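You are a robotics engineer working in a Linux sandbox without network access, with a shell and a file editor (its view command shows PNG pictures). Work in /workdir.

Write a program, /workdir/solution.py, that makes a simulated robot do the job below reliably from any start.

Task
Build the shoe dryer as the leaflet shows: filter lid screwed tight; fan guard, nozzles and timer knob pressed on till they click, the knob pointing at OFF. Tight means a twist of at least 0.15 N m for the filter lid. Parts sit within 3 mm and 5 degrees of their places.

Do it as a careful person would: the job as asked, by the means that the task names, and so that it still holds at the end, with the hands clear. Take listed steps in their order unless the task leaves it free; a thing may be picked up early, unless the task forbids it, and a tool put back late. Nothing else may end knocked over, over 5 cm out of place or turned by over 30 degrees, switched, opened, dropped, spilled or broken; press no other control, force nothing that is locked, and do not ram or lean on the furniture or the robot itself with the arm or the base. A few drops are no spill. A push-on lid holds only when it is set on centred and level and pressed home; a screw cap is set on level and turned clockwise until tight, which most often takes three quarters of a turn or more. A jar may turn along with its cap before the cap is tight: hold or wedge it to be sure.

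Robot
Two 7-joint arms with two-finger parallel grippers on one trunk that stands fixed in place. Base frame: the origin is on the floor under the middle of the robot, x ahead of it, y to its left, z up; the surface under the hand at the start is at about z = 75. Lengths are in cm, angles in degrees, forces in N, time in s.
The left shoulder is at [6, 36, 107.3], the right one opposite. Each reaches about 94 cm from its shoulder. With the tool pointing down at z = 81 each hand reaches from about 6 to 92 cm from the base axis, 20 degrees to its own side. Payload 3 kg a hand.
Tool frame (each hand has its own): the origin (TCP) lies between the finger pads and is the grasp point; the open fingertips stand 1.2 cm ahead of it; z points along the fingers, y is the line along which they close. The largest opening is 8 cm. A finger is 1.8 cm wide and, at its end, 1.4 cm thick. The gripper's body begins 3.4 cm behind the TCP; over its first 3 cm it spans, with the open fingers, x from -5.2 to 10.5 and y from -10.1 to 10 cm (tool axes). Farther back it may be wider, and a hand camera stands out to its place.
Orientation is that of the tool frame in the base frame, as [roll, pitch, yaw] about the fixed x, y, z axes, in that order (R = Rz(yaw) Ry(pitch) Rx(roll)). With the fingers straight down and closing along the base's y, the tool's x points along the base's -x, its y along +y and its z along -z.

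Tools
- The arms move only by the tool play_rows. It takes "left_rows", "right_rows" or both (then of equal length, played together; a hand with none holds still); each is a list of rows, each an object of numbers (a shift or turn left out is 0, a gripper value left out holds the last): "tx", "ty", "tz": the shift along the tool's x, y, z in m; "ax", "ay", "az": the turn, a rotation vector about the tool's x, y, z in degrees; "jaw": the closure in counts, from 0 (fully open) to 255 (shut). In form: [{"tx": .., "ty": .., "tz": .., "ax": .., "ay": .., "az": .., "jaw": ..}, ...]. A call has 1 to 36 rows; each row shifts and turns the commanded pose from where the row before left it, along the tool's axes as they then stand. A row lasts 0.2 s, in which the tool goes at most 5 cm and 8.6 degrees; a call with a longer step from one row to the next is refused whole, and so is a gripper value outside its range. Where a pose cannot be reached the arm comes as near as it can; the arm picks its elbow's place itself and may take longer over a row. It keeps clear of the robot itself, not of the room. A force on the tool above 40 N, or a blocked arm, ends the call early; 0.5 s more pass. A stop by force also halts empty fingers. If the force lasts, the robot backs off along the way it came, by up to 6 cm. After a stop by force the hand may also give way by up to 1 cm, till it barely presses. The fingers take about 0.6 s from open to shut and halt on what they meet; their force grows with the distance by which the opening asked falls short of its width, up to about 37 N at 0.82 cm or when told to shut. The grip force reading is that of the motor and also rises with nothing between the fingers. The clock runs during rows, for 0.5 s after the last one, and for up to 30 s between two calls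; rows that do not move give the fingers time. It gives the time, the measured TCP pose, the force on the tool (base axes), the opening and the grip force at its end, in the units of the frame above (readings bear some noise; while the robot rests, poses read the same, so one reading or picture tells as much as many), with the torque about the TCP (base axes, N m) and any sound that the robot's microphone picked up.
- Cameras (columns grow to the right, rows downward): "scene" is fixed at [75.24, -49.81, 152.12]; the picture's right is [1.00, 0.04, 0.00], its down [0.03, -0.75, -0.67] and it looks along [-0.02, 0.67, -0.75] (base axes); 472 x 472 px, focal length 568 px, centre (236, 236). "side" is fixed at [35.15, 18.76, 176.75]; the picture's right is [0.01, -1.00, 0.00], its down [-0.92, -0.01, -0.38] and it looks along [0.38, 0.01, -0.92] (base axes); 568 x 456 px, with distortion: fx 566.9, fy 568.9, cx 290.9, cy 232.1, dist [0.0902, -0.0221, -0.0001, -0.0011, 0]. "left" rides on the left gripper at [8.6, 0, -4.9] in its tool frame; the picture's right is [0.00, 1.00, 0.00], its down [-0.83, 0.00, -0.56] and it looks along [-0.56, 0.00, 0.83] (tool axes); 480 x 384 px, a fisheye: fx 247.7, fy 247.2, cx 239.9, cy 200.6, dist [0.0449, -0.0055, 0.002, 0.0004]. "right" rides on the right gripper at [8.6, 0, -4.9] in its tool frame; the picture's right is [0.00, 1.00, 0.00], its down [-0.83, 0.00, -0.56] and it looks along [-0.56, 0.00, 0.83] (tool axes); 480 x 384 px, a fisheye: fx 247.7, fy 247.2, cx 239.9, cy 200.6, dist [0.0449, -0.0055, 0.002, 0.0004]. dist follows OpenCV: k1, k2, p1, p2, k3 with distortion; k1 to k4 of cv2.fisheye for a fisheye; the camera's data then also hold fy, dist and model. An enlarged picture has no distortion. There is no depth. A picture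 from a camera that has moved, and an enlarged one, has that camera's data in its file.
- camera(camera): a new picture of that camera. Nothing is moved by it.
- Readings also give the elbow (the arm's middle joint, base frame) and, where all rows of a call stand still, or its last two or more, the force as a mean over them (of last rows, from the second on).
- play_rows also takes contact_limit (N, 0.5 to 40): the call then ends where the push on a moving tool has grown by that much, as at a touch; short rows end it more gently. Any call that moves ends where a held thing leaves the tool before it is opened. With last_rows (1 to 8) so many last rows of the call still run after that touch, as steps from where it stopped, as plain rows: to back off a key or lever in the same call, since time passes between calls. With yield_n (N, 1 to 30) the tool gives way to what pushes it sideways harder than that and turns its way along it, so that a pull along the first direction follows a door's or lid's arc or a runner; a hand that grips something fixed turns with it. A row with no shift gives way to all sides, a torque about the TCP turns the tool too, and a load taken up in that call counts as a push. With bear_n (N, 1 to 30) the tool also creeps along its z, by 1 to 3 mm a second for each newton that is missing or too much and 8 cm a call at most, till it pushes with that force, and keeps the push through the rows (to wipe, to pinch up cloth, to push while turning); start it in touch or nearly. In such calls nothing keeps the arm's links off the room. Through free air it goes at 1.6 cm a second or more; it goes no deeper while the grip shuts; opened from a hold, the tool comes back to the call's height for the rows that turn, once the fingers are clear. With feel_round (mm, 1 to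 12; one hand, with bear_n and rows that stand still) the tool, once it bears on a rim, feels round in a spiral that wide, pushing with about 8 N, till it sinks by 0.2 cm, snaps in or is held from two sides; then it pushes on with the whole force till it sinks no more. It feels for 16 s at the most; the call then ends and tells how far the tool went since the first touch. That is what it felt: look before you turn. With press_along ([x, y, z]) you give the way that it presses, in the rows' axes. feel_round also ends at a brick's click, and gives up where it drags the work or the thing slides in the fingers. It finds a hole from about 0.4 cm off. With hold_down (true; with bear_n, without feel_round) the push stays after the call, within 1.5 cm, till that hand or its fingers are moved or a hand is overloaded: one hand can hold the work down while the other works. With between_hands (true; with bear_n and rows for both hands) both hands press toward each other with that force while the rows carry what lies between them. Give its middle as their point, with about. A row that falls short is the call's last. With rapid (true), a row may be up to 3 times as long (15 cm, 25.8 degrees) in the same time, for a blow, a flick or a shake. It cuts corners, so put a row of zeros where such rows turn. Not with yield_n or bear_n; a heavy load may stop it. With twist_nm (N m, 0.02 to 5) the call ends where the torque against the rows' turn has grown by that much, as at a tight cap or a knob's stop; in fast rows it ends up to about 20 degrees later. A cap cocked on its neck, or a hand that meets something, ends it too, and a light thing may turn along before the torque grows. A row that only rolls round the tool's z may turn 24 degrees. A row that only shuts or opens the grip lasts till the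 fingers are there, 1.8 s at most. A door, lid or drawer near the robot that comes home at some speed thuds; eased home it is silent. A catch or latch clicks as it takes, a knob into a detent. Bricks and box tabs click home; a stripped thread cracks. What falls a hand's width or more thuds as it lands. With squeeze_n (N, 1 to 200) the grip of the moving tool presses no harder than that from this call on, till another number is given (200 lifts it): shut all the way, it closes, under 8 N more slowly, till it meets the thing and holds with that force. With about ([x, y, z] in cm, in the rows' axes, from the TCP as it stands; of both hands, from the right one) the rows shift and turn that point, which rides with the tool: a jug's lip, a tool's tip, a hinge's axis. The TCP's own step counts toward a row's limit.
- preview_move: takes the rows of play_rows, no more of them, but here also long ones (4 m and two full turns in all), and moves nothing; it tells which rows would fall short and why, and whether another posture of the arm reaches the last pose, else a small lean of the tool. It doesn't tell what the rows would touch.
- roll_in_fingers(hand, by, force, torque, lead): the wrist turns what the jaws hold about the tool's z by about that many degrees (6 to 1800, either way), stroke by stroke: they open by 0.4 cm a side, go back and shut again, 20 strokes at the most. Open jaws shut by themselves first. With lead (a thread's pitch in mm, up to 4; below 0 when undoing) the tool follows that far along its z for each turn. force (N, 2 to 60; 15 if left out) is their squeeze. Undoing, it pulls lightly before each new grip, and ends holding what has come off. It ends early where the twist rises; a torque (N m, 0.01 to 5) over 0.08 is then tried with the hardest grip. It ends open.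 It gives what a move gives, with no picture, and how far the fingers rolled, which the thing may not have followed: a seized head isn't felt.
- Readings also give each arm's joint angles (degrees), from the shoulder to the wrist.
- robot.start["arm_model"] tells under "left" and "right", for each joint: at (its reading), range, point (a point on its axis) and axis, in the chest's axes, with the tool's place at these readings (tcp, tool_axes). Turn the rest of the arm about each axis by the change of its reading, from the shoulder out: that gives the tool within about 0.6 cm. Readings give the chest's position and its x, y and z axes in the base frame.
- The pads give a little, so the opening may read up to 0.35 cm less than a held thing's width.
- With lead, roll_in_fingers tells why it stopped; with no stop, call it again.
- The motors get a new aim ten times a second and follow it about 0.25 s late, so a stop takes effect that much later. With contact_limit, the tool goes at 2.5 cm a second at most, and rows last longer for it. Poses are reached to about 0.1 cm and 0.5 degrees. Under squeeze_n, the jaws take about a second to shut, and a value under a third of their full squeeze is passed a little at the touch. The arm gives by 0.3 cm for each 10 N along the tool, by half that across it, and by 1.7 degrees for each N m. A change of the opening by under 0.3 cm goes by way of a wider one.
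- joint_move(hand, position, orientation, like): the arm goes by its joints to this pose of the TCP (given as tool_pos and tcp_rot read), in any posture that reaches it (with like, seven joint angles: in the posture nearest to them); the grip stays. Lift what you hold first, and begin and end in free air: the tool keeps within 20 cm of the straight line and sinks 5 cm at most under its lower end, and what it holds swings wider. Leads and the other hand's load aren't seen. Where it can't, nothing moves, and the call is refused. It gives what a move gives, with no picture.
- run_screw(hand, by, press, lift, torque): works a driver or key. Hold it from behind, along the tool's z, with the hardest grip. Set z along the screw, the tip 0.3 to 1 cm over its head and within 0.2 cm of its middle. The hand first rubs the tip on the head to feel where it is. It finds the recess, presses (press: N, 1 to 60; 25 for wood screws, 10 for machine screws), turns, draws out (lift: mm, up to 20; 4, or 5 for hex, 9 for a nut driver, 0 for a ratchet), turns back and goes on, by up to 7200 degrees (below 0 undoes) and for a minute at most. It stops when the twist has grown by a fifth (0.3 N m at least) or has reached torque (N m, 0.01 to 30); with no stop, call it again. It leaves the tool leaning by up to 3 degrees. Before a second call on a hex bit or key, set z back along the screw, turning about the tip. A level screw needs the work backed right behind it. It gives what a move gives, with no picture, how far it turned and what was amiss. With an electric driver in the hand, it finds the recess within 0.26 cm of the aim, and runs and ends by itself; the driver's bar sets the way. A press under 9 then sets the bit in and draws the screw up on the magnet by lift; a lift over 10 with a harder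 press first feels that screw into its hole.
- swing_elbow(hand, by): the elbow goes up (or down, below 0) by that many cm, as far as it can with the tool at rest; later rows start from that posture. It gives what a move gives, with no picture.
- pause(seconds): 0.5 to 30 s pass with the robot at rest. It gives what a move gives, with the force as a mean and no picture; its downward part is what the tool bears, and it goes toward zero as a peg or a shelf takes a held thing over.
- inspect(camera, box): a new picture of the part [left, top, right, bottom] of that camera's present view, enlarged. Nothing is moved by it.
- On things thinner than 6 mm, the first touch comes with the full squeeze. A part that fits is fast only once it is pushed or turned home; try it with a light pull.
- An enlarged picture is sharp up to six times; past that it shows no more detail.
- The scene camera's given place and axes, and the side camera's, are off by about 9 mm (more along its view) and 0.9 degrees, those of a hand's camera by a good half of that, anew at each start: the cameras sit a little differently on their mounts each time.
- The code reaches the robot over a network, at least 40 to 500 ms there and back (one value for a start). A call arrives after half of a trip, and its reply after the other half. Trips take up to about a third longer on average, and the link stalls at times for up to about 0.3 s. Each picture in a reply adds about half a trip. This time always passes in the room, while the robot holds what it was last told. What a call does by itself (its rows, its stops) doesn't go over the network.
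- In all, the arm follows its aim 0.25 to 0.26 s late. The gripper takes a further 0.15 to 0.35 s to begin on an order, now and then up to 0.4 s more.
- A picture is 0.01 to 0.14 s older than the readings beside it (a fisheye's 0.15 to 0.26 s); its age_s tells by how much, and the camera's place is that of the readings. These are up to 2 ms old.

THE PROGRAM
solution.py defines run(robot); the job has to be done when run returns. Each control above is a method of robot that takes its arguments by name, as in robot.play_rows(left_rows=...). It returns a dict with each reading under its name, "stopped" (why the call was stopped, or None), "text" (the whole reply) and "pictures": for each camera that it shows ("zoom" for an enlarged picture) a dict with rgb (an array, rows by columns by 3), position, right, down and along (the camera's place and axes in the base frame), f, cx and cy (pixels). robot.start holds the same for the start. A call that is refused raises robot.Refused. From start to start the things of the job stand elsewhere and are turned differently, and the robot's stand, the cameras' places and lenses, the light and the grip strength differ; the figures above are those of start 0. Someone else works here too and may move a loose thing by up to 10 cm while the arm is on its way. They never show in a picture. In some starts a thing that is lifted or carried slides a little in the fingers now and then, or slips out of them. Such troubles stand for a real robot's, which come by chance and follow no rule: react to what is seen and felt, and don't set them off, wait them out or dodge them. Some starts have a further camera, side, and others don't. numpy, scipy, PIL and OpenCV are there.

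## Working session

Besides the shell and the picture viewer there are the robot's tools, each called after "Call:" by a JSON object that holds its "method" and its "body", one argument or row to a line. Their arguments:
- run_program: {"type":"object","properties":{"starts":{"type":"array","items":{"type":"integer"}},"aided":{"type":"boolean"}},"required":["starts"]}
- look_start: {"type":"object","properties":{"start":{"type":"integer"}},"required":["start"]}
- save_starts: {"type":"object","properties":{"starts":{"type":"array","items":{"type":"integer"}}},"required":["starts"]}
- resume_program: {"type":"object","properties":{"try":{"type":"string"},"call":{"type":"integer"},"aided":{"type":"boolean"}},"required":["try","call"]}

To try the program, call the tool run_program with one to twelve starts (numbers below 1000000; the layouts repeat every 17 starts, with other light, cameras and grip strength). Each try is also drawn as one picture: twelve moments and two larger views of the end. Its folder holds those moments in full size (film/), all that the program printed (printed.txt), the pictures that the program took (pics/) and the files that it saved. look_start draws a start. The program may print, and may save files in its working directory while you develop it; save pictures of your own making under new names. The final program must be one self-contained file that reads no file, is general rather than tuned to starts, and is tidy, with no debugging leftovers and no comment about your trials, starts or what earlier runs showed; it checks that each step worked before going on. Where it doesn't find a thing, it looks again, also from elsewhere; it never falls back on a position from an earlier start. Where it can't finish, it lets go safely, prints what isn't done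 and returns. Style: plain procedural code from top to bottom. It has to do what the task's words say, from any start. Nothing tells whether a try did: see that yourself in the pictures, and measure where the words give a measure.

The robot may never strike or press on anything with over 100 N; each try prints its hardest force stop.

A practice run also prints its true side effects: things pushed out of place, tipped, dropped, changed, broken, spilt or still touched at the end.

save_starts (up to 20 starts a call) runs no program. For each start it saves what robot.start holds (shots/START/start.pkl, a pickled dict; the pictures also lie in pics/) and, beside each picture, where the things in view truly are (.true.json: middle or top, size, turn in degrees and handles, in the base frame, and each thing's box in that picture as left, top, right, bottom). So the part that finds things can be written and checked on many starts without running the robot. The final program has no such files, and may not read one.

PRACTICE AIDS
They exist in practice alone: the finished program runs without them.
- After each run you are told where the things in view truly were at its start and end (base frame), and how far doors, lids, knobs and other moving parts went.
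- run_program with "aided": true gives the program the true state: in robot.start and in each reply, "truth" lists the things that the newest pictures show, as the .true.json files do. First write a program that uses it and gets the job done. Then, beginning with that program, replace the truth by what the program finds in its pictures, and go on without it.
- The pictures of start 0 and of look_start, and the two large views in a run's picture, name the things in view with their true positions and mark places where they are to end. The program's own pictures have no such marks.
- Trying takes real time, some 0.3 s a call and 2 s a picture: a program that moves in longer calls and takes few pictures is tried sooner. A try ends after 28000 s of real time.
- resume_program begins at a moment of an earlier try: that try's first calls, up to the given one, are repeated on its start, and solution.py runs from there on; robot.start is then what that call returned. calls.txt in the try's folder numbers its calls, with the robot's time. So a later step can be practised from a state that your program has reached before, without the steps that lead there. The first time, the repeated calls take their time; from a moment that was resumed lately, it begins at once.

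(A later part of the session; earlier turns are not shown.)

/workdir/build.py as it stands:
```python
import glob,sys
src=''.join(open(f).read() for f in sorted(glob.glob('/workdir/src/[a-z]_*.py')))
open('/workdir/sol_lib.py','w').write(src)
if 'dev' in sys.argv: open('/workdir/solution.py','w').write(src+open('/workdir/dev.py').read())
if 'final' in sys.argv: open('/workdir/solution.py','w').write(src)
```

View /workdir/tmp/a.png

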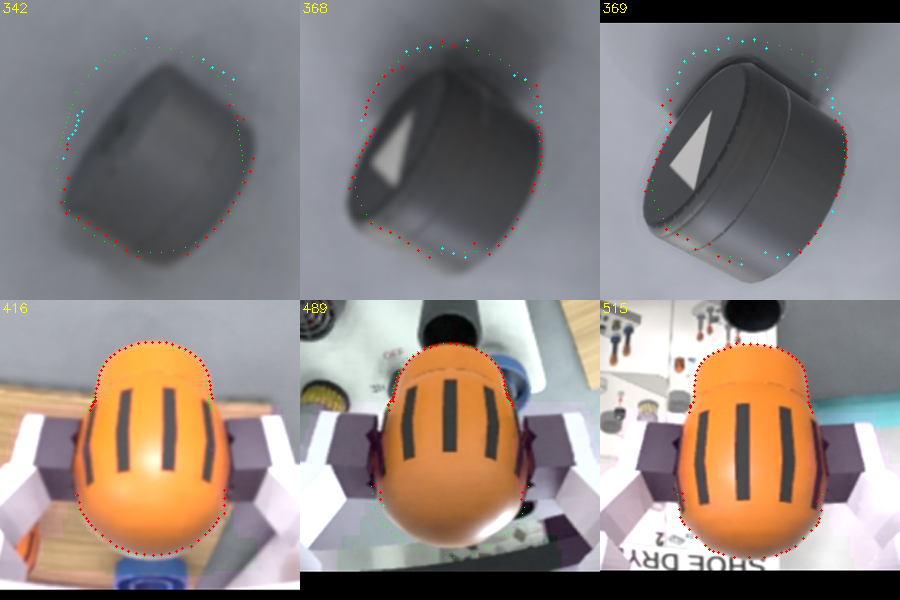

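```bash
cd /workdir; wc -l src/*.py dev.py build.py; cat src/a_const.py src/b_vision.py
```

```text
  105 src/a_const.py
  314 src/b_vision.py
  262 src/c_plan.py
  145 src/d_move.py
  138 src/e_find.py
  207 src/f_job.py
   66 dev.py
    5 build.py
 1242 total
"""Builds the shoe dryer with two arms and their hand cameras.

Lengths are in cm, angles in degrees, forces in N. Every part is a round body that is known by
its outline. Its pose is its foot (the middle of its underside) and its axis.
"""
from types import SimpleNamespace as Record

import cv2
import numpy as np
from scipy.spatial.transform import Rotation

# ---------------------------------------------------------------- the things

UP = np.array([0.0, 0.0, 1.0])
TABLE, TRAY, DECK = 75.0, 75.5, 80.6
BASE_HALF = np.array([10.5, 16.5])
LEAFLET_HALF, LEAFLET_LEAN = 21.0, 28.0

# Places on the base's deck: towards its back (where OFF is), towards its left.
FAN, STUD, TIMER = (5.2, 0.0), (-5.0, 4.0), (-5.0, -4.5)
SOCKETS = [(5.8, -12.2), (5.8, 12.2), (-5.8, -12.2), (-5.8, 12.2)]

# Outlines as (radius, height) from the bottom up.
SHAPES = {name: np.array(shape) for name, shape in {
    "wheel": [(2.2, 0), (2.2, 0.15), (0.78, 1.4)],
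    "guard": [(2.9, 0), (2.87, 2.8)],
    "filter": [(2.17, 0), (2.17, 3.0)],
    "lid": [(2.37, 0), (2.37, 1.3), (2.25, 1.5)],
    "knob": [(1.5, 0), (1.5, 1.85)],
    "tube": [(1.18, 0), (1.28, 0.15), (1.28, 14.85), (1.18, 15.0)],
    "collar": [(2.8, 0), (2.8, 1.65)],
    "nozzle": [(1.74, 0), (1.74, 1.35), (1.93, 2.2), (1.94, 3.6), (1.62, 4.6), (0.95, 5.2), (0.2, 5.38)],
    "well": [(2.5, 0), (2.5, 0.55)],
    "disc": [(2.48, 0), (2.48, 0.29)],
    "socket": [(1.41, 2.45), (1.32, 2.32)],
}.items()}

# Circles on a part's top as (radius, +1 where the inside is the brighter, else -1).
RINGS = {"wheel": [(0.33, -1), (0.78, 1)], "guard": [(2.6, -1)], "tube": [(1.1, -1)],
         "collar": [(1.38, -1), (1.58, 1), (2.6, -1)]}

# How each part goes on: the height of its foot over the deck when seated, how far above that it
# first meets its mate, the push that seats it, whether it clicks, where the pads may hold it, and
# the least share of its outline that shows once it is in place.
JOINS = {kind: Record(seat=seat, entry=entry, push=push, clicks=clicks, grips=grips, shows=shows)
         for kind, seat, entry, push, clicks, grips, shows in [
             ("wheel", 0.7, 1.9, 5, False, [1.15], 0.35), ("guard", 0.0, 2.6, 16, True, [1.8, 2.3], 0.5),
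             ("filter", 0.3, 4.1, 6, False, [2.0], 0.5), ("lid", 3.67, 0.8, 4, False, [1.15], 0.5),
             ("knob", 0.05, 1.55, 22, True, [1.2, 1.6, 2.0], 0.5), ("tube", 0.0, 2.45, 12, False, [13.0], 0.5),
             ("collar", 2.45, 12.55, 4, False, [1.15, 1.5], 0.2), ("nozzle", 13.6, 1.4, 28, True, [2.9], 0.5)]}
LID_TRAVEL = 0.35

STEPS = [("wheel", FAN), ("guard", FAN), ("filter", STUD), ("lid", STUD), ("knob", TIMER)]
STEPS += [(kind, place) for kind in ("tube", "collar", "nozzle") for place in SOCKETS]

SIDES = {"left": 1, "right": -1}

S = Record()  # what the program knows during a run


class Mishap(Exception):
    """A step did not go as it should."""


# ---------------------------------------------------------------- geometry

def unit(v):
    return v / (np.linalg.norm(v, axis=-1, keepdims=True) + 1e-12)


def dot(a, b):
    return (a * b).sum(-1)


def turn(vector):
    """Rotation matrix of a rotation vector in degrees."""
    return Rotation.from_rotvec(vector, degrees=True).as_matrix()


def angle_between(a, b):
    return np.degrees(np.arccos(np.clip(dot(unit(a), unit(b)), -1, 1)))


def on_deck(place, height=0.0):
    return np.r_[S.base[:2], DECK + height] + turn(S.base[2] * UP) @ np.r_[place, 0.0]


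def width_of(kind):
    return 2 * SHAPES[kind][:, 0].max()


def height_of(kind):
    return SHAPES[kind][-1, 1]


def hand_boxes(opening, travel=0.0):
    """The gripper as boxes (low corner, high corner) in the tool frame: body, wrist, plug, camera
    and fingers, the last with the room they need to close by `travel`."""
    boxes = [((-1.9, -10.1, -9.0), (1.9, 10.1, -3.4)), ((-2.9, -8.9, -14.0), (2.9, 8.9, -9.0)),
             ((-5.2, -1.7, -8.8), (-2.9, 1.7, -4.9)), ((8.0, -1.3, -7.4), (10.5, 1.3, -4.3))]
    for half, inner, outer, back, front in ((0.9, 0, 1.5, -0.6, 1.2), (0.9, 0.4, 2.0, -1.5, -0.6),
                                            (1.05, 0.9, 2.6, -3.4, -1.5)):
        inner, outer = inner + (opening - travel) / 2, outer + opening / 2
        boxes += [((-half, inner, back), (half, outer, front)), ((-half, -outer, back), (half, -inner, front))]
    return np.array(boxes)


# ---------------------------------------------------------------- pictures

def camera_frame(pic):
    """Place and axes of a picture's camera, with the mounting error taken out."""
    mount = S.mount[pic.hand]
    return pic.position + pic.axes @ mount[:3], pic.axes @ turn(mount[3:])


def lens(pic, theta):
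    t = theta * theta
    return 1 + t * (pic.dist[0] + t * (pic.dist[1] + t * (pic.dist[2] + t * pic.dist[3])))


def project(pic, points):
    eye, axes = camera_frame(pic)
    local = (points - eye) @ axes
    side = np.hypot(local[..., 0], local[..., 1]) + 1e-9
    theta = np.arctan2(side, local[..., 2])
    bent = np.tan(np.minimum(theta, 1.5)) if pic.dist is None else theta * lens(pic, theta)
    return pic.centre + pic.focal * local[..., :2] * (bent / side)[..., None]


def rays(pic, pixels):
    flat = (pixels - pic.centre) / pic.focal
    bent = np.linalg.norm(flat, axis=-1, keepdims=True) + 1e-9
    theta = np.arctan(bent)
    if pic.dist is not None:
        for _ in range(6):
            theta = bent / lens(pic, theta)
    return np.concatenate([flat / bent * np.sin(theta), np.cos(theta)], -1) @ camera_frame(pic)[1].T


def distance_to_box(origin, directions, low, high):
    """How far rays go till they meet a box; 1000 where they miss it."""
    with np.errstate(divide="ignore", invalid="ignore"):
        a, b = (low - origin) / directions, (high - origin) / directions
    entry = np.minimum(a, b).max(-1).clip(0)
    return np.where(entry < np.maximum(a, b).min(-1), entry, 1000)


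def develop(raw, hand, tool, opening):
    """A picture in which the deck's white is 1. A fourth layer tells how far the gripper lets one see."""
    pic = Record(hand=hand, tool=tool, position=np.array(raw["position"], float),
                 axes=np.c_[raw["right"], raw["down"], raw["along"]], centre=np.array([raw["cx"], raw["cy"]]),
                 focal=np.array([raw["f"], raw.get("fy", raw["f"])]), dist=raw.get("dist"))
    rows, columns = raw["rgb"].shape[:2]
    pixels = np.stack(np.meshgrid(np.arange(1.5, columns, 3), np.arange(1.5, rows, 3)), -1)
    origin, directions = (camera_frame(pic)[0] - tool[0]) @ tool[1], rays(pic, pixels) @ tool[1]
    sight = np.where(angle_between(directions, pic.axes[:, 2] @ tool[1]) < 62, 1000.0, 0.0)
    for low, high in np.delete(hand_boxes(opening), 3, 0):
        sight = np.minimum(sight, distance_to_box(origin, directions, low - 0.08, high + 0.08))
    pic.layers = np.dstack([cv2.GaussianBlur(raw["rgb"].astype(np.float32), (0, 0), 0.6),
                            cv2.resize(sight, (columns, rows), interpolation=cv2.INTER_NEAREST)]).astype(np.float32)
    pic.layers[..., :3] /= S.white[hand]
    if S.base is not None:
        balance(pic)
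    return pic


def balance(pic):
    """Takes the camera's white from the deck, if the picture shows enough of it."""
    deck = colours(pic, np.array([on_deck((u, v)) for u in range(-8, 9, 2) for v in range(-14, 15, 2)]))
    deck = deck[np.isfinite(deck[:, 0])]
    if len(deck) > 40:
        white = np.percentile(deck, 70, axis=0).astype(np.float32)
        pic.layers[..., :3] /= white
        S.white[pic.hand] = S.white[pic.hand] * white


def colours(pic, points):
    """Colours that the picture shows at these points in space; NaN where it does not show them."""
    pixels = project(pic, points).reshape(-1, 2).astype(np.float32) - 0.5
    grid = np.resize(pixels, (len(pixels) // 500 + 1, 500, 2))
    seen = cv2.remap(pic.layers, grid, None, cv2.INTER_LINEAR, borderValue=(np.nan,) * 4)
    seen = seen.reshape(-1, 4)[:len(pixels)].reshape(points.shape[:-1] + (4,))
    in_sight = np.linalg.norm(points - camera_frame(pic)[0], axis=-1) < seen[..., 3]
    return np.where(in_sight[..., None], seen[..., :3], np.nan)


def ramp(value, zero, one):
    return np.clip((value - zero) / (one - zero), 0, 1)


def likeness(kind, rgb):
    """How well colours suit a kind of thing, from 0 to 1."""
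    red, green, blue = np.moveaxis(np.log(rgb + 0.04), -1, 0)
    warm, yellow, light = red - green, green - blue, rgb.mean(-1)
    plain = ramp(np.hypot(warm, yellow), 0.38, 0.22)
    if kind == "wheel":
        return ramp(warm - yellow, 0.2, 0.5)
    if kind == "nozzle":
        return ramp(warm, 0.32, 0.52) * ramp(yellow, 0.1, 0.35)
    if kind == "collar":
        return ramp(-warm - yellow, 0.2, 0.5)
    if kind == "lid":
        return 0.8 * plain * ramp(light, 0.2, 0.35) * ramp(light, 1.0, 0.72)
    if kind == "socket":
        return ramp(light, 1.1, 0.2)
    dark = plain * (0.7 * ramp(light, 0.55, 0.25) + 0.25 * ramp(light, 1.0, 0.5))
    return np.maximum(dark, ramp(yellow - 2 * abs(warm), 0.05, 0.3)) if kind == "filter" else dark


# ---------------------------------------------------------------- outlines

def outline(shape, feet, axes, eye, spacing):
    """Points on the silhouettes of round bodies, their outward normals and which body each is of."""
    radius, level = shape.T
    height = dot(eye - feet, axes)[:, None]
    flat = eye - feet - height * axes
    away = np.linalg.norm(flat, axis=1, keepdims=True) + 1e-6
    slope = np.diff(radius) / np.diff(level)
    grazing = (radius[:-1] + slope * (height - level[:-1])) / away
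    limits = np.c_[np.where(height < level[0], -2, 2), grazing, np.where(height > level[-1], -2, 2)]
    samples = []
    for i, (r, z) in enumerate(shape):
        phi = np.linspace(0, 2 * np.pi, int(2 * np.pi * r / spacing), endpoint=False)
        body, k = np.nonzero((np.cos(phi) > limits[:, [i]]) != (np.cos(phi) > limits[:, [i + 1]]))
        samples.append(np.c_[body, phi[k], np.tile([r, z, 0, 1, 0], (len(k), 1))])
        if i < len(slope):
            body = np.nonzero(abs(grazing[:, i]) < 1)[0]
            for rise in np.arange(spacing / 2, level[i + 1] - z, spacing):
                side = np.tile([r + slope[i] * rise, z + rise, slope[i], 0, 1], (len(body), 1))
                samples += [np.c_[body, sign * np.arccos(grazing[body, i]), side] for sign in (1, -1)]
    body, phi, r, z, outward, around, upward = np.vstack(samples).T[:, :, None]
    body = body[:, 0].astype(int)
    axis, front = axes[body], (flat / away)[body]
    radial = np.cos(phi) * front + np.sin(phi) * np.cross(axis, front)
    points = feet[body] + r * radial + z * axis
    normals = unit(np.cross(points - eye, outward * radial + around * np.cross(axis, radial) + upward * axis))
    return points, normals * np.sign(dot(normals, points - feet[body] - level.mean() * axis))[:, None], body


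def find_edges(pic, kind, foot, axis, reach):
    """Points on a body's silhouette and rings, their normals, how far along these the picture has
    its edge, and a weight for each."""
    eye, height = camera_frame(pic)[0], height_of(kind)
    rings = RINGS.get(kind, []) if angle_between(eye - foot - height * axis, axis) < 78 else []
    shapes = [(SHAPES[kind], 0)] + [(np.array([(r, height - 0.001), (r, height)]), sign) for r, sign in rings]
    lines = [outline(shape, foot[None], axis[None], eye, 0.2) for shape, _ in shapes]
    points, normals = (np.concatenate([line[i] for line in lines]) for i in (0, 1))
    signs = np.concatenate([np.full(len(line[0]), shape[1]) for line, shape in zip(lines, shapes)])[:, None]
    pixel = np.linalg.norm(points - eye, axis=1) / min(pic.focal[0], 600)
    step = np.median(pixel) / 2
    offsets = np.arange(-int(reach / step) - 9, int(reach / step) + 6) * step
    rgb = colours(pic, points[:, None] + offsets[:, None] * normals[:, None])
    seen = np.isfinite(rgb).all((1, 2))
    points, normals, signs, pixel, rgb = points[seen], normals[seen], signs[seen], pixel[seen], rgb[seen]
    fall = (rgb[:, 4:-6] + rgb[:, 5:-5] - rgb[:, 9:-1] - rgb[:, 8:-2]) / 2
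    change = np.linalg.norm(fall, axis=2)
    before, here, after = change[:, :-2], change[:, 1:-1], change[:, 2:]
    like = likeness(kind, rgb)
    inside = np.maximum(like[:, :-12], like[:, 4:-8])
    suits = np.where(signs, inside * (fall[:, 1:-1].sum(2) * signs > 0), inside * (1 - like[:, 12:]))
    shifts = offsets[8:-4] - step / 2
    merit = (here >= before) * (here > after) * ramp(here, 0.015, 0.2) * suits * (1 - 0.3 * (shifts / (reach + step)) ** 2)
    best = np.arange(len(points)), merit.argmax(1)
    between = (before - after)[best] / (2 * (before + after - 2 * here)[best] - 1e-9)
    shift = shifts[best[1]] + step * np.clip(between, -1, 1)
    return points, normals, shift, ramp(merit[best], 0.01, 0.25) / (0.5 * pixel + 0.03)


def robust_solve(rows, values, weights, prior_rows, prior_values, scale):
    """Weighted least squares with priors, in which values that are off by over `scale` count less."""
    step = np.zeros(rows.shape[1])
    for widen in (4, 2, 1, 1):
        w = weights / (1 + ((rows @ step - values) / (scale * widen)) ** 2)
        step = np.linalg.lstsq(np.vstack([rows * w[:, None], prior_rows]), np.r_[values * w, prior_values], None)[0]
    return step


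def fit(pics, kind, foot, axis, spread, lean, pivot=0.0, reach=0.5):
    """Fits a part's pose to pictures. `spread` (three rows) and `lean` (two rows) are the ways in
    which it may be off and turned about the height `pivot`, each as long as the doubt about it. Gives
    the foot, the axis, the share of the visible outline that lies on an edge, and as its support the
    number of points on an edge less that of the others."""
    middle, first_axis, state = foot + pivot * axis, axis, np.zeros(5)
    for width in (reach, reach * 0.6, 0.2, 0.15, 0.12):
        edges = [find_edges(pic, kind, foot, axis, width) for pic in pics]
        points, normals, shift, weights = (np.concatenate(column) for column in zip(*edges))
        if len(points) < 12:
            return Record(foot=foot, axis=axis, share=0.0, support=0)
        rows = np.c_[normals @ spread.T, np.cross(points - foot - pivot * axis, normals) @ np.radians(lean).T]
        step = robust_solve(rows, shift, weights, np.eye(5), -state, width / 3)
        state += step
        axis = turn(state[3:] @ lean) @ first_axis
        foot = middle + state[:3] @ spread - pivot * axis
    on_edge = (abs(shift - rows @ step) < 0.1) & (weights > 1)
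    return Record(foot=foot, axis=axis, share=on_edge.mean(), support=2 * on_edge.sum() - len(on_edge))


def hidden_by_base(pic, points):
    if S.base is None:
        return np.zeros(points.shape[:-1], bool)
    eye, yaw = camera_frame(pic)[0], turn(S.base[2] * UP)
    corner = np.r_[BASE_HALF, 0.0]
    local = (points - on_deck((0, 0))) @ yaw, (eye - points) @ yaw
    return (distance_to_box(*local, -corner - (DECK - TABLE) * UP, corner) < 1) & (points[..., 2] < DECK)


def rate(pics, kind, feet, axes):
    """How well the pictures bear out each of these poses of a part, from 0 to 1."""
    total, count = np.zeros(len(feet)), np.full(len(feet), 4.0)
    for pic in pics:
        points, normals, body = outline(SHAPES[kind], feet, axes, camera_frame(pic)[0], 0.8)
        core, inner, outer = (colours(pic, points + way * normals) for way in (-0.7, -0.25, 0.25))
        value = (likeness(kind, inner) + likeness(kind, core)) / 2 * (1 - 0.5 * likeness(kind, outer))
        value *= ramp(np.linalg.norm(inner - outer, axis=1), 0.02, 0.14)
        seen = np.isfinite(value) & ~hidden_by_base(pic, points)
        total += np.bincount(body[seen], value[seen], len(feet))
        count += np.bincount(body[seen], minlength=len(feet))
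    return total / count


def search(pics, kind, feet, axes, limit=8):
    """The best separate poses among these, as (rating, foot, axis)."""
    radius, height = width_of(kind) / 2, height_of(kind)
    side = unit(np.cross(axes, [0.6, 0.8, 0.0]))
    probes = np.stack([feet + height * 0.7 * axes + 0.7 * radius * way
                       for way in (side, -side, np.cross(axes, side), -np.cross(axes, side))])
    like = np.array([likeness(kind, colours(pic, probes)) for pic in pics])
    keep = np.nansum(like, (0, 1)) > 0.45 * np.isfinite(like).sum((0, 1)) + 0.5
    feet, axes, found = feet[keep], axes[keep], []
    rating = np.concatenate([[]] + [rate(pics, kind, feet[i:i + 3000], axes[i:i + 3000])
                                    for i in range(0, len(feet), 3000)])
    middles = feet + height / 2 * axes
    while len(found) < limit and len(rating) and rating.max() > 0.15:
        best = rating.argmax()
        found.append((rating[best], feet[best], axes[best]))
        rating[np.linalg.norm(middles - middles[best], axis=1) < radius + 1] = 0
    return found


# ---------------------------------------------------------------- the base and its surroundings

def match_flat(pics, level, pattern, middle, span, yaws):
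    """Best place (x, y, yaw) and correlation of a brightness pattern that lies flat at a height."""
    cell, best = 0.3, (None, -1.0)
    size = np.array(pattern.shape) // 2 + (np.array(span) / cell).astype(int)
    grid = np.stack(np.meshgrid(*[np.arange(-n, n + 1) * cell for n in size], [0.0], indexing="ij"), -1)[:, :, 0]
    for yaw in yaws:
        points = np.r_[middle, level] + grid @ turn(yaw * UP).T
        views = np.array([np.where(hidden_by_base(pic, points), np.nan, colours(pic, points).min(-1)) for pic in pics])
        light = (np.nansum(views, 0) + 0.005) / (np.isfinite(views).sum(0) + 0.01)
        score = cv2.matchTemplate(light.astype(np.float32), pattern.astype(np.float32), cv2.TM_CCOEFF_NORMED)
        at = np.unravel_index(score.argmax(), score.shape)
        if score[at] > best[1]:
            best = np.r_[points[tuple(at + np.array(pattern.shape) // 2)][:2], yaw], score[at]
    return best


def pattern_grid(half_x, half_y):
    return np.meshgrid(*[np.arange(-int(h / 0.3), int(h / 0.3) + 1) * 0.3 for h in (half_x, half_y)], indexing="ij")


def match_base(pic):
    u, v = pattern_grid(*(BASE_HALF + 2))
    pattern = np.where((abs(u) < BASE_HALF[0]) & (abs(v) < BASE_HALF[1]), 1.0, 0.4)
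    for place in (FAN, STUD):
        pattern[np.hypot(u - place[0], v - place[1]) < 2.5] = 0.0
    return match_flat([pic], DECK, pattern, (70, 22), (20, 20), np.arange(-44, 45, 2))


def match_wall(pics):
    """The wall on the left shows as a light face beyond the dark gap at the table's edge."""
    u, v = pattern_grid(12, 4)
    return match_flat(pics, TABLE, np.interp(v, [-1.2, -0.6, 1.4], [0.45, 0.25, 0.8]), (62, 70), (0, 14), [0])


def match_leaflet(pics):
    u, v = pattern_grid(2.5, LEAFLET_HALF + 4)
    return match_flat(pics, TABLE, (u > 0) * (abs(v) < LEAFLET_HALF) * 1.0, (93, 22), (12, 16), np.arange(-18, 19, 2))


def deck_marks():
    """What shows at each place of the deck, as (kind, foot): the bare mark, or the part over it."""
    marks = {FAN: "well", STUD: "disc", **{place: "socket" for place in SOCKETS}}
    marks = {place: (kind, on_deck(place)) for place, kind in marks.items()}
    for part in sorted(S.parts, key=lambda part: part.foot[2]):
        if part.place is not None and part.kind in ("guard", "filter", "lid", "knob", "tube"):
            marks[part.place] = part.kind, on_deck(part.place, part.foot[2] - DECK)
    return list(marks.values())


def base_in_place(pic):
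    """Whether at least one of the deck's marks shows where it should."""
    edges = [find_edges(pic, kind, foot, UP, 0.3) for kind, foot in deck_marks()]
    return any(((abs(shift) < 0.14) & (weights > 1)).sum() > 0.6 * (len(shift) + 4) for _, _, shift, weights in edges)


def fit_base(pics, reaches, calibrate):
    """Fits the base's place to the marks on its deck and, if asked, the cameras' mounts with it.
    Gives the share of the marks' outlines that lie on an edge."""
    prior = 1 / np.r_[3, 3, 10, np.tile([0.5] * 3 + [0.6] * 3, 2) * (1 if calibrate else 1e-6)]
    for reach in reaches:
        blocks = []
        for pic in pics:
            eye, axes = camera_frame(pic)
            for kind, foot in deck_marks():
                if kind == "socket" and (reach > 0.5 or angle_between(eye - foot, UP) > 55):
                    continue
                points, normals, shift, weights = find_edges(pic, kind, foot, UP, reach)
                rows = np.zeros((len(points), 15))
                rows[:, :3] = np.c_[normals[:, :2], np.radians(np.cross(points - on_deck((0, 0)), normals)[:, 2])]
                first = 3 if pic.hand == "left" else 9
                rows[:, first:first + 6] = -np.c_[normals @ axes, np.radians(np.cross(points - eye, normals) @ axes)]
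                blocks.append((rows, shift, weights))
        rows, shift, weights = (np.concatenate(block) for block in zip(*blocks))
        known = np.r_[0, 0, 0, S.mount["left"], S.mount["right"]] * calibrate
        step = robust_solve(rows, shift, weights, np.diag(prior), -known * prior, reach / 3)
        S.base = S.base + step[:3]
        S.mount = {"left": S.mount["left"] + step[3:9], "right": S.mount["right"] + step[9:]}
    return np.mean((abs(shift - rows @ step) < 0.06) & (weights > 1)) if len(shift) > 30 else 0.0
```

```bash
cd /workdir; cat src/c_plan.py src/d_move.py
```

```text
# ---------------------------------------------------------------- room for the arm

TOOL_DOWN = np.diag([-1.0, 1.0, -1.0])
PAD = np.array([0.0, 0.0, 0.3])
HOVER = 7.0
DETOUR = 3.0  # the cost of setting a part down on the way, as against that of awkward poses


def tool_axes(lean, spin):
    """Tool orientations: spun about the vertical, then leant by a horizontal rotation vector."""
    return turn(lean) @ turn(np.multiply.outer(spin, UP)) @ TOOL_DOWN


def lean_and_spin(axes):
    back = -axes[..., 2]
    lean = unit(np.cross(UP, back)) * angle_between(UP, back)[..., None]
    upright = turn(-lean) @ axes
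    return lean, np.degrees(np.arctan2(-upright[..., 1, 0], -upright[..., 0, 0]))


def tilted(spin, tilt):
    """The tool spun about the vertical and tilted towards its camera's side."""
    return turn(np.multiply.outer(spin, UP)) @ turn(np.multiply.outer(tilt, [0, -1, 0])) @ TOOL_DOWN


def arm_posture(hand, positions, axes):
    """Balls (middles, radii) round the wrist and forearm, and the cost of each pose for the joints."""
    side, finger = SIDES[hand], axes[..., 2]
    flange = positions - 20.7 * finger
    forearm = flange - S.shoulder[hand]
    for _ in range(4):
        offset = unit(forearm - dot(forearm, finger)[:, None] * finger)
        wrist = flange - 8.8 * offset
        reach = np.linalg.norm(wrist - S.shoulder[hand], axis=1, keepdims=True)
        line = (wrist - S.shoulder[hand]) / reach
        droop = np.arccos(np.clip((reach ** 2 + 39.3 ** 2 - 32.7 ** 2) / (2 * reach * 39.3), -1, 1)) + 0.21
        forearm = line * np.cos(droop) + unit(line * line[:, 2:] - UP) * np.sin(droop)
    bulge = side * np.cross(finger, offset)
    twist = angle_between(bulge, side * np.cross(forearm, UP))
    roll = side * np.degrees(np.arctan2(-dot(offset, axes[..., 1]), -dot(offset, axes[..., 0])))
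    roll = (roll + 225) % 360 - 225
    cost = (ramp(reach[:, 0], 67, 71) ** 2 + ramp(twist, 30, 70) + ramp(angle_between(forearm, finger), 30, 10)
            + 0.5 * ramp(abs(roll), 20, 200))
    possible = (reach[:, 0] < 70.8) & (twist < 70) & (angle_between(forearm, finger) > 10) & (roll > -195) & (roll < 107)
    middles = [wrist, wrist + 8 * bulge, wrist + 8 * bulge - 8 * forearm, wrist + 6 * bulge - 15 * forearm,
               wrist + bulge - 23 * forearm, wrist + 4.4 * offset, flange, flange + 4 * finger, flange + 8 * finger]
    return np.stack(middles, 1), np.array([6.6, 6.2, 5.8, 6.0, 7.5, 6.0, 5.2, 4.9, 4.8]), np.where(possible, cost, np.inf)


def hand_points(opening, travel=0.0):
    """Points on the gripper's boxes, each with its margin, which is 0 on the fingers."""
    points = []
    for i, (low, high) in enumerate(hand_boxes(opening, travel)):
        ticks = [np.linspace(a, b, int(np.ceil((b - a) / (1.0 if i > 3 else 1.9))) + 1) for a, b in zip(low, high)]
        grid = np.stack(np.meshgrid(*ticks), -1).reshape(-1, 3)
        grid = grid[((grid == low) | (grid == high)).sum(1) + (grid[:, 2] == high[2]) >= 2 + (grid[:, 2] == low[2])]
        points.append(np.c_[grid, np.full(len(grid), 0.0 if i > 3 else 0.2)])
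    return np.vstack(points)


def load_points(kind, hold):
    """Points on a held part in the tool frame, each with its margin, and room for it to slide down."""
    side = unit(np.cross(hold.axis, [0, 1, 0]))
    rim = turn(np.outer(np.arange(0, 360, 45), hold.axis)) @ side * width_of(kind) / 2
    points = np.vstack([hold.foot + rim + level * hold.axis for level in np.arange(-1.5, height_of(kind), 1.5)])
    return np.c_[points, np.full(len(points), 0.3)]


def block(middle, top, radius=0.0, half=(0.0, 0.0), yaw=0.0, lean=0.0):
    """An obstacle: a box with rounded corners that reaches from the floor up to `top`."""
    return [middle[0], middle[1], top, radius, half[0], half[1], np.radians(yaw), np.tan(np.radians(lean))]


def part_block(part):
    radius, height = width_of(part.kind) / 2, height_of(part.kind)
    middle, level = part.foot + height / 2 * part.axis, np.hypot(*part.axis[:2])
    top = middle[2] + abs(part.axis[2]) * height / 2 + level * radius
    if level < 0.5:
        return block(middle, top, radius + level * height / 2)
    return block(middle, top, 0, (height / 2, radius), np.degrees(np.arctan2(part.axis[1], part.axis[0])))


def obstacles(parts):
    """These parts and, after them, all that stays in its place."""
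    leaflet = S.leaflet[:2] + turn(S.leaflet[2] * UP)[:2, 0] * 14.5
    blocks = [block((70, 20), TABLE, 0, (99, 99)), block((70, S.wall + 50), 300, 0, (99, 50)),
              block(leaflet, 104, 0, (15, LEAFLET_HALF + 2), S.leaflet[2], LEAFLET_LEAN)]
    if S.base is not None:
        blocks += [block(S.base, DECK, 0.5, BASE_HALF - 0.5, S.base[2]), block(on_deck(STUD), DECK + 4.4, 0.6),
                   block(on_deck(FAN), DECK + 2.6, 0.6), block(on_deck(TIMER), DECK + 1.5, 0.6)]
        blocks += [block(on_deck(place), DECK + 2.45, 2.0) for place in SOCKETS]
    return np.array([part_block(part) for part in parts] + blocks + S.fixtures)


def others(part):
    return [other for other in S.parts if other is not part]


def gaps(points, margins, blocks):
    """For each row of points, its least distance from each obstacle, as far as that is under 15."""
    least = np.full((len(points), len(blocks)), 15.0)
    x, y, z = np.moveaxis(points, -1, 0).astype(np.float32)
    lowest = z.min(0, initial=300) - margins
    for i, (bx, by, top, radius, half_x, half_y, yaw, lean) in enumerate(blocks.astype(np.float32)):
        near = lowest < top + 3
        dx, dy, above = x[:, near] - bx, y[:, near] - by, z[:, near] - top
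        u = abs(dx * np.cos(yaw) + dy * np.sin(yaw) - lean * (z[:, near] - TABLE)) - half_x
        v = abs(dy * np.cos(yaw) - dx * np.sin(yaw)) - half_y
        aside = np.sqrt(u.clip(0) ** 2 + v.clip(0) ** 2) + np.maximum(u, v).clip(None, 0) - radius
        gap = np.sqrt(aside.clip(0) ** 2 + above.clip(0) ** 2) + np.maximum(aside, above).clip(None, 0)
        least[:, i] = (gap - margins[near]).min(1, initial=15)
    return least


def pose_costs(hand, positions, axes, points, blocks, support=-np.inf):
    """Cost of each tool pose for the joints, and the room that it leaves to each obstacle. The
    fingers may come close to what is no higher than `support`."""
    balls, radii, cost = arm_posture(hand, positions, axes)
    room, ok = np.full((len(cost), len(blocks)), -9.0), np.isfinite(cost)
    world = positions[ok, None] + points[:, :3] @ axes[ok].transpose(0, 2, 1)
    tips = points[:, 3] == 0
    finger_room = gaps(world[:, tips], points[tips, 3], blocks) + 9 * (blocks[:, 2] < support + 0.7)
    room[ok] = np.minimum.reduce([gaps(balls[ok], radii, blocks), gaps(world[:, ~tips], points[~tips, 3], blocks), finger_room])
    return cost, room


def aloft(positions, height, pull):
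    """Positions raised to a height and drawn towards the table's front middle."""
    inward = unit(([45, 15, 0] - positions) * [1, 1, 0])
    return positions + pull * inward + (height - positions[..., 2:]) * UP


def work_costs(hand, positions, axes, points, parts, support, rise, movable):
    """Cost of tool poses at which a part is taken or set down, coming from `rise` above, and for
    each the number of a loose part that has to be moved first, else -1."""
    cost, room = pose_costs(hand, positions, axes, points, obstacles(parts), support)
    for above in (positions + rise * UP, aloft(positions, 101, 5)):
        cost = np.maximum(cost, arm_posture(hand, above, axes)[2])
    loose = np.r_[[movable and part.place is None for part in parts], np.zeros(room.shape[1] - len(parts))] > 0
    in_way = loose & (room < 0.3)
    left = np.where(in_way, 9, room).min(1)
    cost = np.where(left > 0.15, cost + 3 * ramp(left, 1.2, 0.15) ** 2 + DETOUR * in_way.sum(1), np.inf)
    return cost, np.where(in_way.any(1), np.where(in_way, room, 9).argmin(1), -1)


# ---------------------------------------------------------------- planning a transfer

def open_width(kind):
    return min(width_of(kind) + 1.3, 8.0)


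def pick_options(hand, part, shift, rolls):
    """Ways to take a part, cheapest first. The hand stands `shift` off its middle, so that one finger
    draws it in, and is tilted about the closing line and rolled about the line across that."""
    kind, standing = part.kind, abs(part.axis[2]) > 0.9
    spins = np.arange(-180, 180, 6) if standing else np.degrees(np.arctan2(part.axis[1], part.axis[0])) + [0, 180]
    grid = np.meshgrid(spins, np.arange(-48, 49, 6), rolls, JOINS[kind].grips)
    spin, tilt, roll, grip = (values.ravel() for values in grid)
    axes = tilted(spin, tilt) @ turn(np.outer(roll, [1, 0, 0]))
    opening, (rise_x, rise_y, rise_z) = min(open_width(kind) + 2 * abs(shift), 8.0), abs(axes[:, 2].T)
    pads = part.foot + grip[:, None] * part.axis + shift * axes[:, :, 1] * [1, 1, 0]
    pads[:, 2] = np.maximum(pads[:, 2], part.level + 0.2 + 0.9 * (rise_x + rise_z) + (opening / 2 + 1.4) * rise_y)
    overlap = part_block(part)[2] - pads[:, 2] + 0.9 / rise_z - width_of(kind) / 2 * rise_y
    positions, points = pads - axes @ PAD, hand_points(opening, opening - width_of(kind))
    parts = [other for other in others(part) if not threaded(part, other)]
    cost, blocker = work_costs(hand, positions, axes, points, parts, part.level, HOVER, True)
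    for failed in S.failed:
        cost += 1.5 * (failed.hand == hand) * (np.linalg.norm(positions - failed.position, axis=1) < 2) * ramp(angle_between(axes[:, :, 0], failed.axes[:, 0]), 40, 0)
    cost += (tilt / 35) ** 2 + abs(roll) / 10 + abs(shift) / 2 + ramp(overlap, 1.3, 0.6) + np.where(overlap < 0.6, np.inf, 0)
    return [Record(cost=cost[i], hand=hand, part=part, position=positions[i], axes=axes[i], opening=opening,
                   blocker=parts[blocker[i]] if blocker[i] >= 0 else None, grip=(tilt[i], grip[i], 0 if standing else spin[i]))
            for i in np.argsort(cost) if np.isfinite(cost[i])]


def threaded(part, other):
    """Whether two parts share their upright axis."""
    return np.linalg.norm((part.foot - other.foot)[:2]) < 0.8 and min(part.axis[2], other.axis[2]) > 0.9


def hold_of(part, position, axes):
    """A part's pose in the frame of a tool that has closed on it there."""
    axis, across = part.axis @ axes, np.array([1, 0, 1])
    middle = (part.foot - position) @ axes + JOINS[part.kind].grips[0] * axis
    axis = unit(axis * across)
    return Record(foot=middle * across - JOINS[part.kind].grips[0] * axis, axis=axis, arrow=part.arrow @ axes)


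def place_option(hand, part, hold, goal, near=None):
    """The cheapest way to bring a held part upright to a goal; turning away from the axes `near` costs more."""
    leaning = TOOL_DOWN @ hold.axis
    axes = turn(unit(np.cross(leaning, UP) + [0, 1e-9, 0]) * angle_between(leaning, UP)) @ TOOL_DOWN
    spins = np.arange(-180, 180, 6)
    if goal.arrow is not None:
        arrow = axes @ hold.arrow
        spins = np.degrees([np.arctan2(goal.arrow[1], goal.arrow[0]) - np.arctan2(arrow[1], arrow[0])])
    axes = turn(np.outer(spins, UP)) @ axes
    positions = goal.foot - axes @ hold.foot
    points = hand_points(open_width(part.kind), open_width(part.kind) - width_of(part.kind))
    parts = [other for other in others(part) if not threaded(goal, other)]
    cost = work_costs(hand, positions, axes, points, parts, goal.foot[2], goal.rise, False)[0]
    if goal.place is not None and part.kind == "lid" and angle_between(leaning, UP) > 3:
        cost += np.inf
    if near is not None:
        cost += Rotation.from_matrix(axes @ near.T).magnitude() * 3
    best = cost.argmin()
    return Record(cost=cost[best], position=positions[best], axes=axes[best])


def goal_for(kind, place):
    """Where a part is let go of. A collar slides down the rest of its tube by itself."""
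    join = JOINS[kind]
    entry = 3.0 if kind == "collar" else join.entry
    mouth = on_deck(place, join.seat + join.entry)
    for tube in S.parts:
        if tube.kind == "tube" and tube.place == place:
            mouth = tube.foot + height_of("tube") * tube.axis
    return Record(place=place, foot=mouth - entry * UP, axis=UP, entry=entry, rise=entry + 3.5,
                  arrow=turn(S.base[2] * UP)[:, 0] if kind == "knob" else None)


def free_spots(part):
    """Goals on the bare table in front of the base, the roomiest first."""
    feet = np.array([(x, y, TABLE) for x in range(45, 60, 3) for y in range(-12, 43, 3)])
    blocks = obstacles(others(part))
    room = gaps(feet[:, None], np.zeros(1), blocks[blocks[:, 2] > TABLE]).min(1)
    order = np.argsort(np.linalg.norm(feet - part.foot, axis=1) / 20 - np.minimum(room, 13))
    return [Record(place=None, foot=feet[i], axis=UP, entry=0.3, rise=4.0, arrow=None) for i in order[:15:5] if room[i] > 4]


def best_transfer(picks, goal, limit):
    """The cheapest of these picks that also brings its part to the goal, if it costs less than `limit`."""
    best, placings = None, {}
    for i, pick in enumerate(picks):
        if pick.cost >= limit:
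            break
        key = (pick.hand, id(pick.part), pick.grip if goal.arrow is None else i)
        if key not in placings:
            placings[key] = place_option(pick.hand, pick.part, hold_of(pick.part, pick.position, pick.axes), goal)
        total = pick.cost + placings[key].cost
        if total < limit:
            best, limit = Record(pick=pick, goal=goal, cost=total), total
    return best


def plan_transfer(parts, goal, depth=0):
    """The next transfer towards getting one of these parts to the goal: straight there, to a spot
    where it can be gripped anew, or of another part out of the way. Without a goal, to a spot."""
    picks = [pick for part in parts for hand in SIDES for pick in pick_options(hand, part, 0, [0])]
    if min([pick.cost for pick in picks], default=99) > DETOUR and parts[0].kind == "knob":
        picks += [pick for hand in SIDES for shift in (-1.8, 0, 1.8)
                  for pick in pick_options(hand, parts[0], shift, [-10, -5, 0, 5, 10])]
    picks.sort(key=lambda pick: pick.cost)
    if not picks:
        raise Mishap(f"no way to reach the {parts[0].kind}")
    plan = goal and best_transfer(picks[:400], goal, picks[0].cost + DETOUR + 1.5)
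    for spot in free_spots(picks[0].part):
        plan = plan or best_transfer(picks, spot, 99)
    if plan is None or depth > 2:
        raise Mishap(f"no room for the {parts[0].kind}")
    return plan if plan.pick.blocker is None else plan_transfer([plan.pick.blocker], None, depth + 1)


# ---------------------------------------------------------------- moving

PARKED = {"left": np.array([50.0, 45.0, 107.0]), "right": np.array([48.0, -36.0, 108.0])}


def act(control, **arguments):
    try:
        S.reply = getattr(S.robot, control)(**arguments)
    except S.robot.Refused as refusal:
        raise Mishap(f"{control} was refused: {refusal}")
    S.clicked |= any(line.startswith("heard") and ("snap" in line or "click" in line) for line in S.reply["text"].split("\n"))
    return S.reply["stopped"]


def play(hand, rows, **options):
    return act("play_rows", **{hand + "_rows": rows}, **options)


def tool(hand):
    return np.array(S.reply[hand + "_tool_pos"]), Rotation.from_euler("xyz", S.reply[hand + "_tcp_rot"], degrees=True).as_matrix()


def opening_of(hand):
    return S.reply[hand + "_opening"]


def jaw(opening):
    return float(np.clip(255 * (1 - opening / 8), 0, 255))


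def leg(start, end, step, long_way=False):
    """Tool poses from one to another, between which place, lean and spin change evenly."""
    (lean, spin), (last_lean, last_spin) = lean_and_spin(start[1]), lean_and_spin(end[1])
    sweep = (last_spin - spin + 180) % 360 - 180
    sweep -= 360 * np.sign(sweep) * long_way
    count = max(np.linalg.norm(end[0] - start[0]) / step, (abs(sweep) + np.linalg.norm(last_lean - lean)) / 8)
    share = np.linspace(0, 1, int(count) + 2)
    return start[0] + np.outer(share, end[0] - start[0]), tool_axes(lean + np.outer(share, last_lean - lean), spin + share * sweep)


def move(hand, position, axes, step=4.0, opening=None, **options):
    """Goes in a straight line. Tells why it stopped short, if it did."""
    positions, frames = leg(tool(hand), (position, axes), step)
    shifts = np.einsum("nij,ni->nj", frames[:-1], np.diff(positions, axis=0)) / 100
    turns = Rotation.from_matrix(frames[:-1].transpose(0, 2, 1) @ frames[1:]).as_rotvec(degrees=True)
    rows = [dict(zip(("tx", "ty", "tz", "ax", "ay", "az"), map(float, row))) for row in np.c_[shifts, turns]]
    if opening is not None:
        rows[0]["jaw"] = jaw(opening)
    for first in range(0, len(rows), 36):
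        stopped = play(hand, rows[first:first + 36], **options)
        if S.held and opening_of(hand) < S.held.width - 0.6:
            raise Mishap(f"the {S.held.part.kind} slipped out")
        if stopped:
            return stopped


def go(hand, position, axes, **options):
    """A move that must get there."""
    stopped = move(hand, position, axes, **options)
    if stopped or np.linalg.norm(tool(hand)[0] - position) > 2.5:
        raise Mishap(f"the {hand} arm did not get there: {stopped}")


def shift_by(hand, way, limit):
    """A slow move that ends at a touch. Tells why it stopped short, if it did."""
    position, axes = tool(hand)
    return move(hand, position + way, axes, step=0.45, contact_limit=limit)


def steer(hand, position, axes, point, away, stages, tolerance):
    """Nears a pose from the side `away`, each stage that far from it, and makes up for the arm's errors
    at a point of the tool frame. Stages after the second are only run as needed. Tells of a touch."""
    for i, distance in enumerate(stages):
        now, frame = tool(hand)
        error = position + axes @ point + distance * away - now - frame @ point
        aside, twist = error - dot(error, away) * away, Rotation.from_matrix(axes @ frame.T).as_rotvec(degrees=True)
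        if i > 1 and np.linalg.norm(aside) < tolerance and np.linalg.norm(twist) < 0.9:
            break
        gain = 1.0 if i < 2 else 0.7
        aim = turn(gain * twist) @ frame
        if move(hand, now + (frame - aim) @ point + error - (1 - gain) * aside, aim, step=0.45, contact_limit=4):
            return True
    return False


def bulk(hand, opening):
    """Points on the hand and its load, and the obstacles to them."""
    points = hand_points(max(opening, opening_of(hand)))
    if S.held is None:
        return points, obstacles(S.parts)
    return np.vstack([points, load_points(S.held.part.kind, S.held)]), obstacles(others(S.held.part))


def route(hand, start, end, points, blocks):
    """Tool poses on the shortest way up, across and down that is clear and within reach."""
    room = pose_costs(hand, *map(np.array, zip(start, end)), points, blocks)[1]
    needed = np.where(room < -5, 2.0, room).clip(None, 2.0).min(0) - 0.2
    routes = []
    for rise in (0, 3, 6, 10, 14, 18, 22, 27):
        for pull in (0, 5, 12, 24):
            first, last = [(aloft(p, max(start[0][2], end[0][2]) + rise, pull), frame) for p, frame in (start, end)]
            for long_way in (False, True):
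                stages = [(start, first, False), (first, last, long_way), (last, end, False)]
                routes.append([leg(a, b, 2.0, way) for a, b, way in stages if a is first or np.linalg.norm(a[0] - b[0]) > 0.5])
    best, fewest = None, 3
    for legs in sorted(routes, key=lambda legs: sum(len(positions) for positions, _ in legs)):
        faults = (pose_costs(hand, *map(np.concatenate, zip(*legs)), points, blocks)[1] < needed).any(1).sum()
        if faults < fewest:
            best, fewest = legs, faults
        if faults == 0:
            break
    if best is None:
        raise Mishap(f"no clear way for the {hand} arm")
    return [(positions[i], frames[i]) for positions, frames in best
            for i in np.linspace(0, len(positions) - 1, len(positions) // 14 + 2).astype(int)[1:]]


def raise_elbow(hand):
    """The room for the arm is reckoned with the elbow right over the line from shoulder to wrist."""
    position, axes = tool(hand)
    wrist = arm_posture(hand, position[None], axes[None])[0][0, 0]
    if abs(dot(S.reply[hand + "_elbow"] - S.shoulder[hand], unit(np.cross(wrist - S.shoulder[hand], UP)))) > 6:
        act("swing_elbow", hand=hand, by=15)


def travel(hand, position, axes, opening=None):
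    """Goes anywhere, with the other arm out of the way."""
    if S.working not in (hand, None):
        park(S.working)
    S.working = hand
    for pose in route(hand, tool(hand), (position, axes), *bulk(hand, opening or 0)):
        go(hand, *pose, opening=opening)
        raise_elbow(hand)


def park(hand):
    travel(hand, PARKED[hand], TOOL_DOWN)
    S.working = None


def bear(hand, force, rows=4, **options):
    """Pushes straight down with this force."""
    return play(hand, [{}] * rows, bear_n=force, press_along=[float(v) for v in -tool(hand)[1][2]], **options)
```

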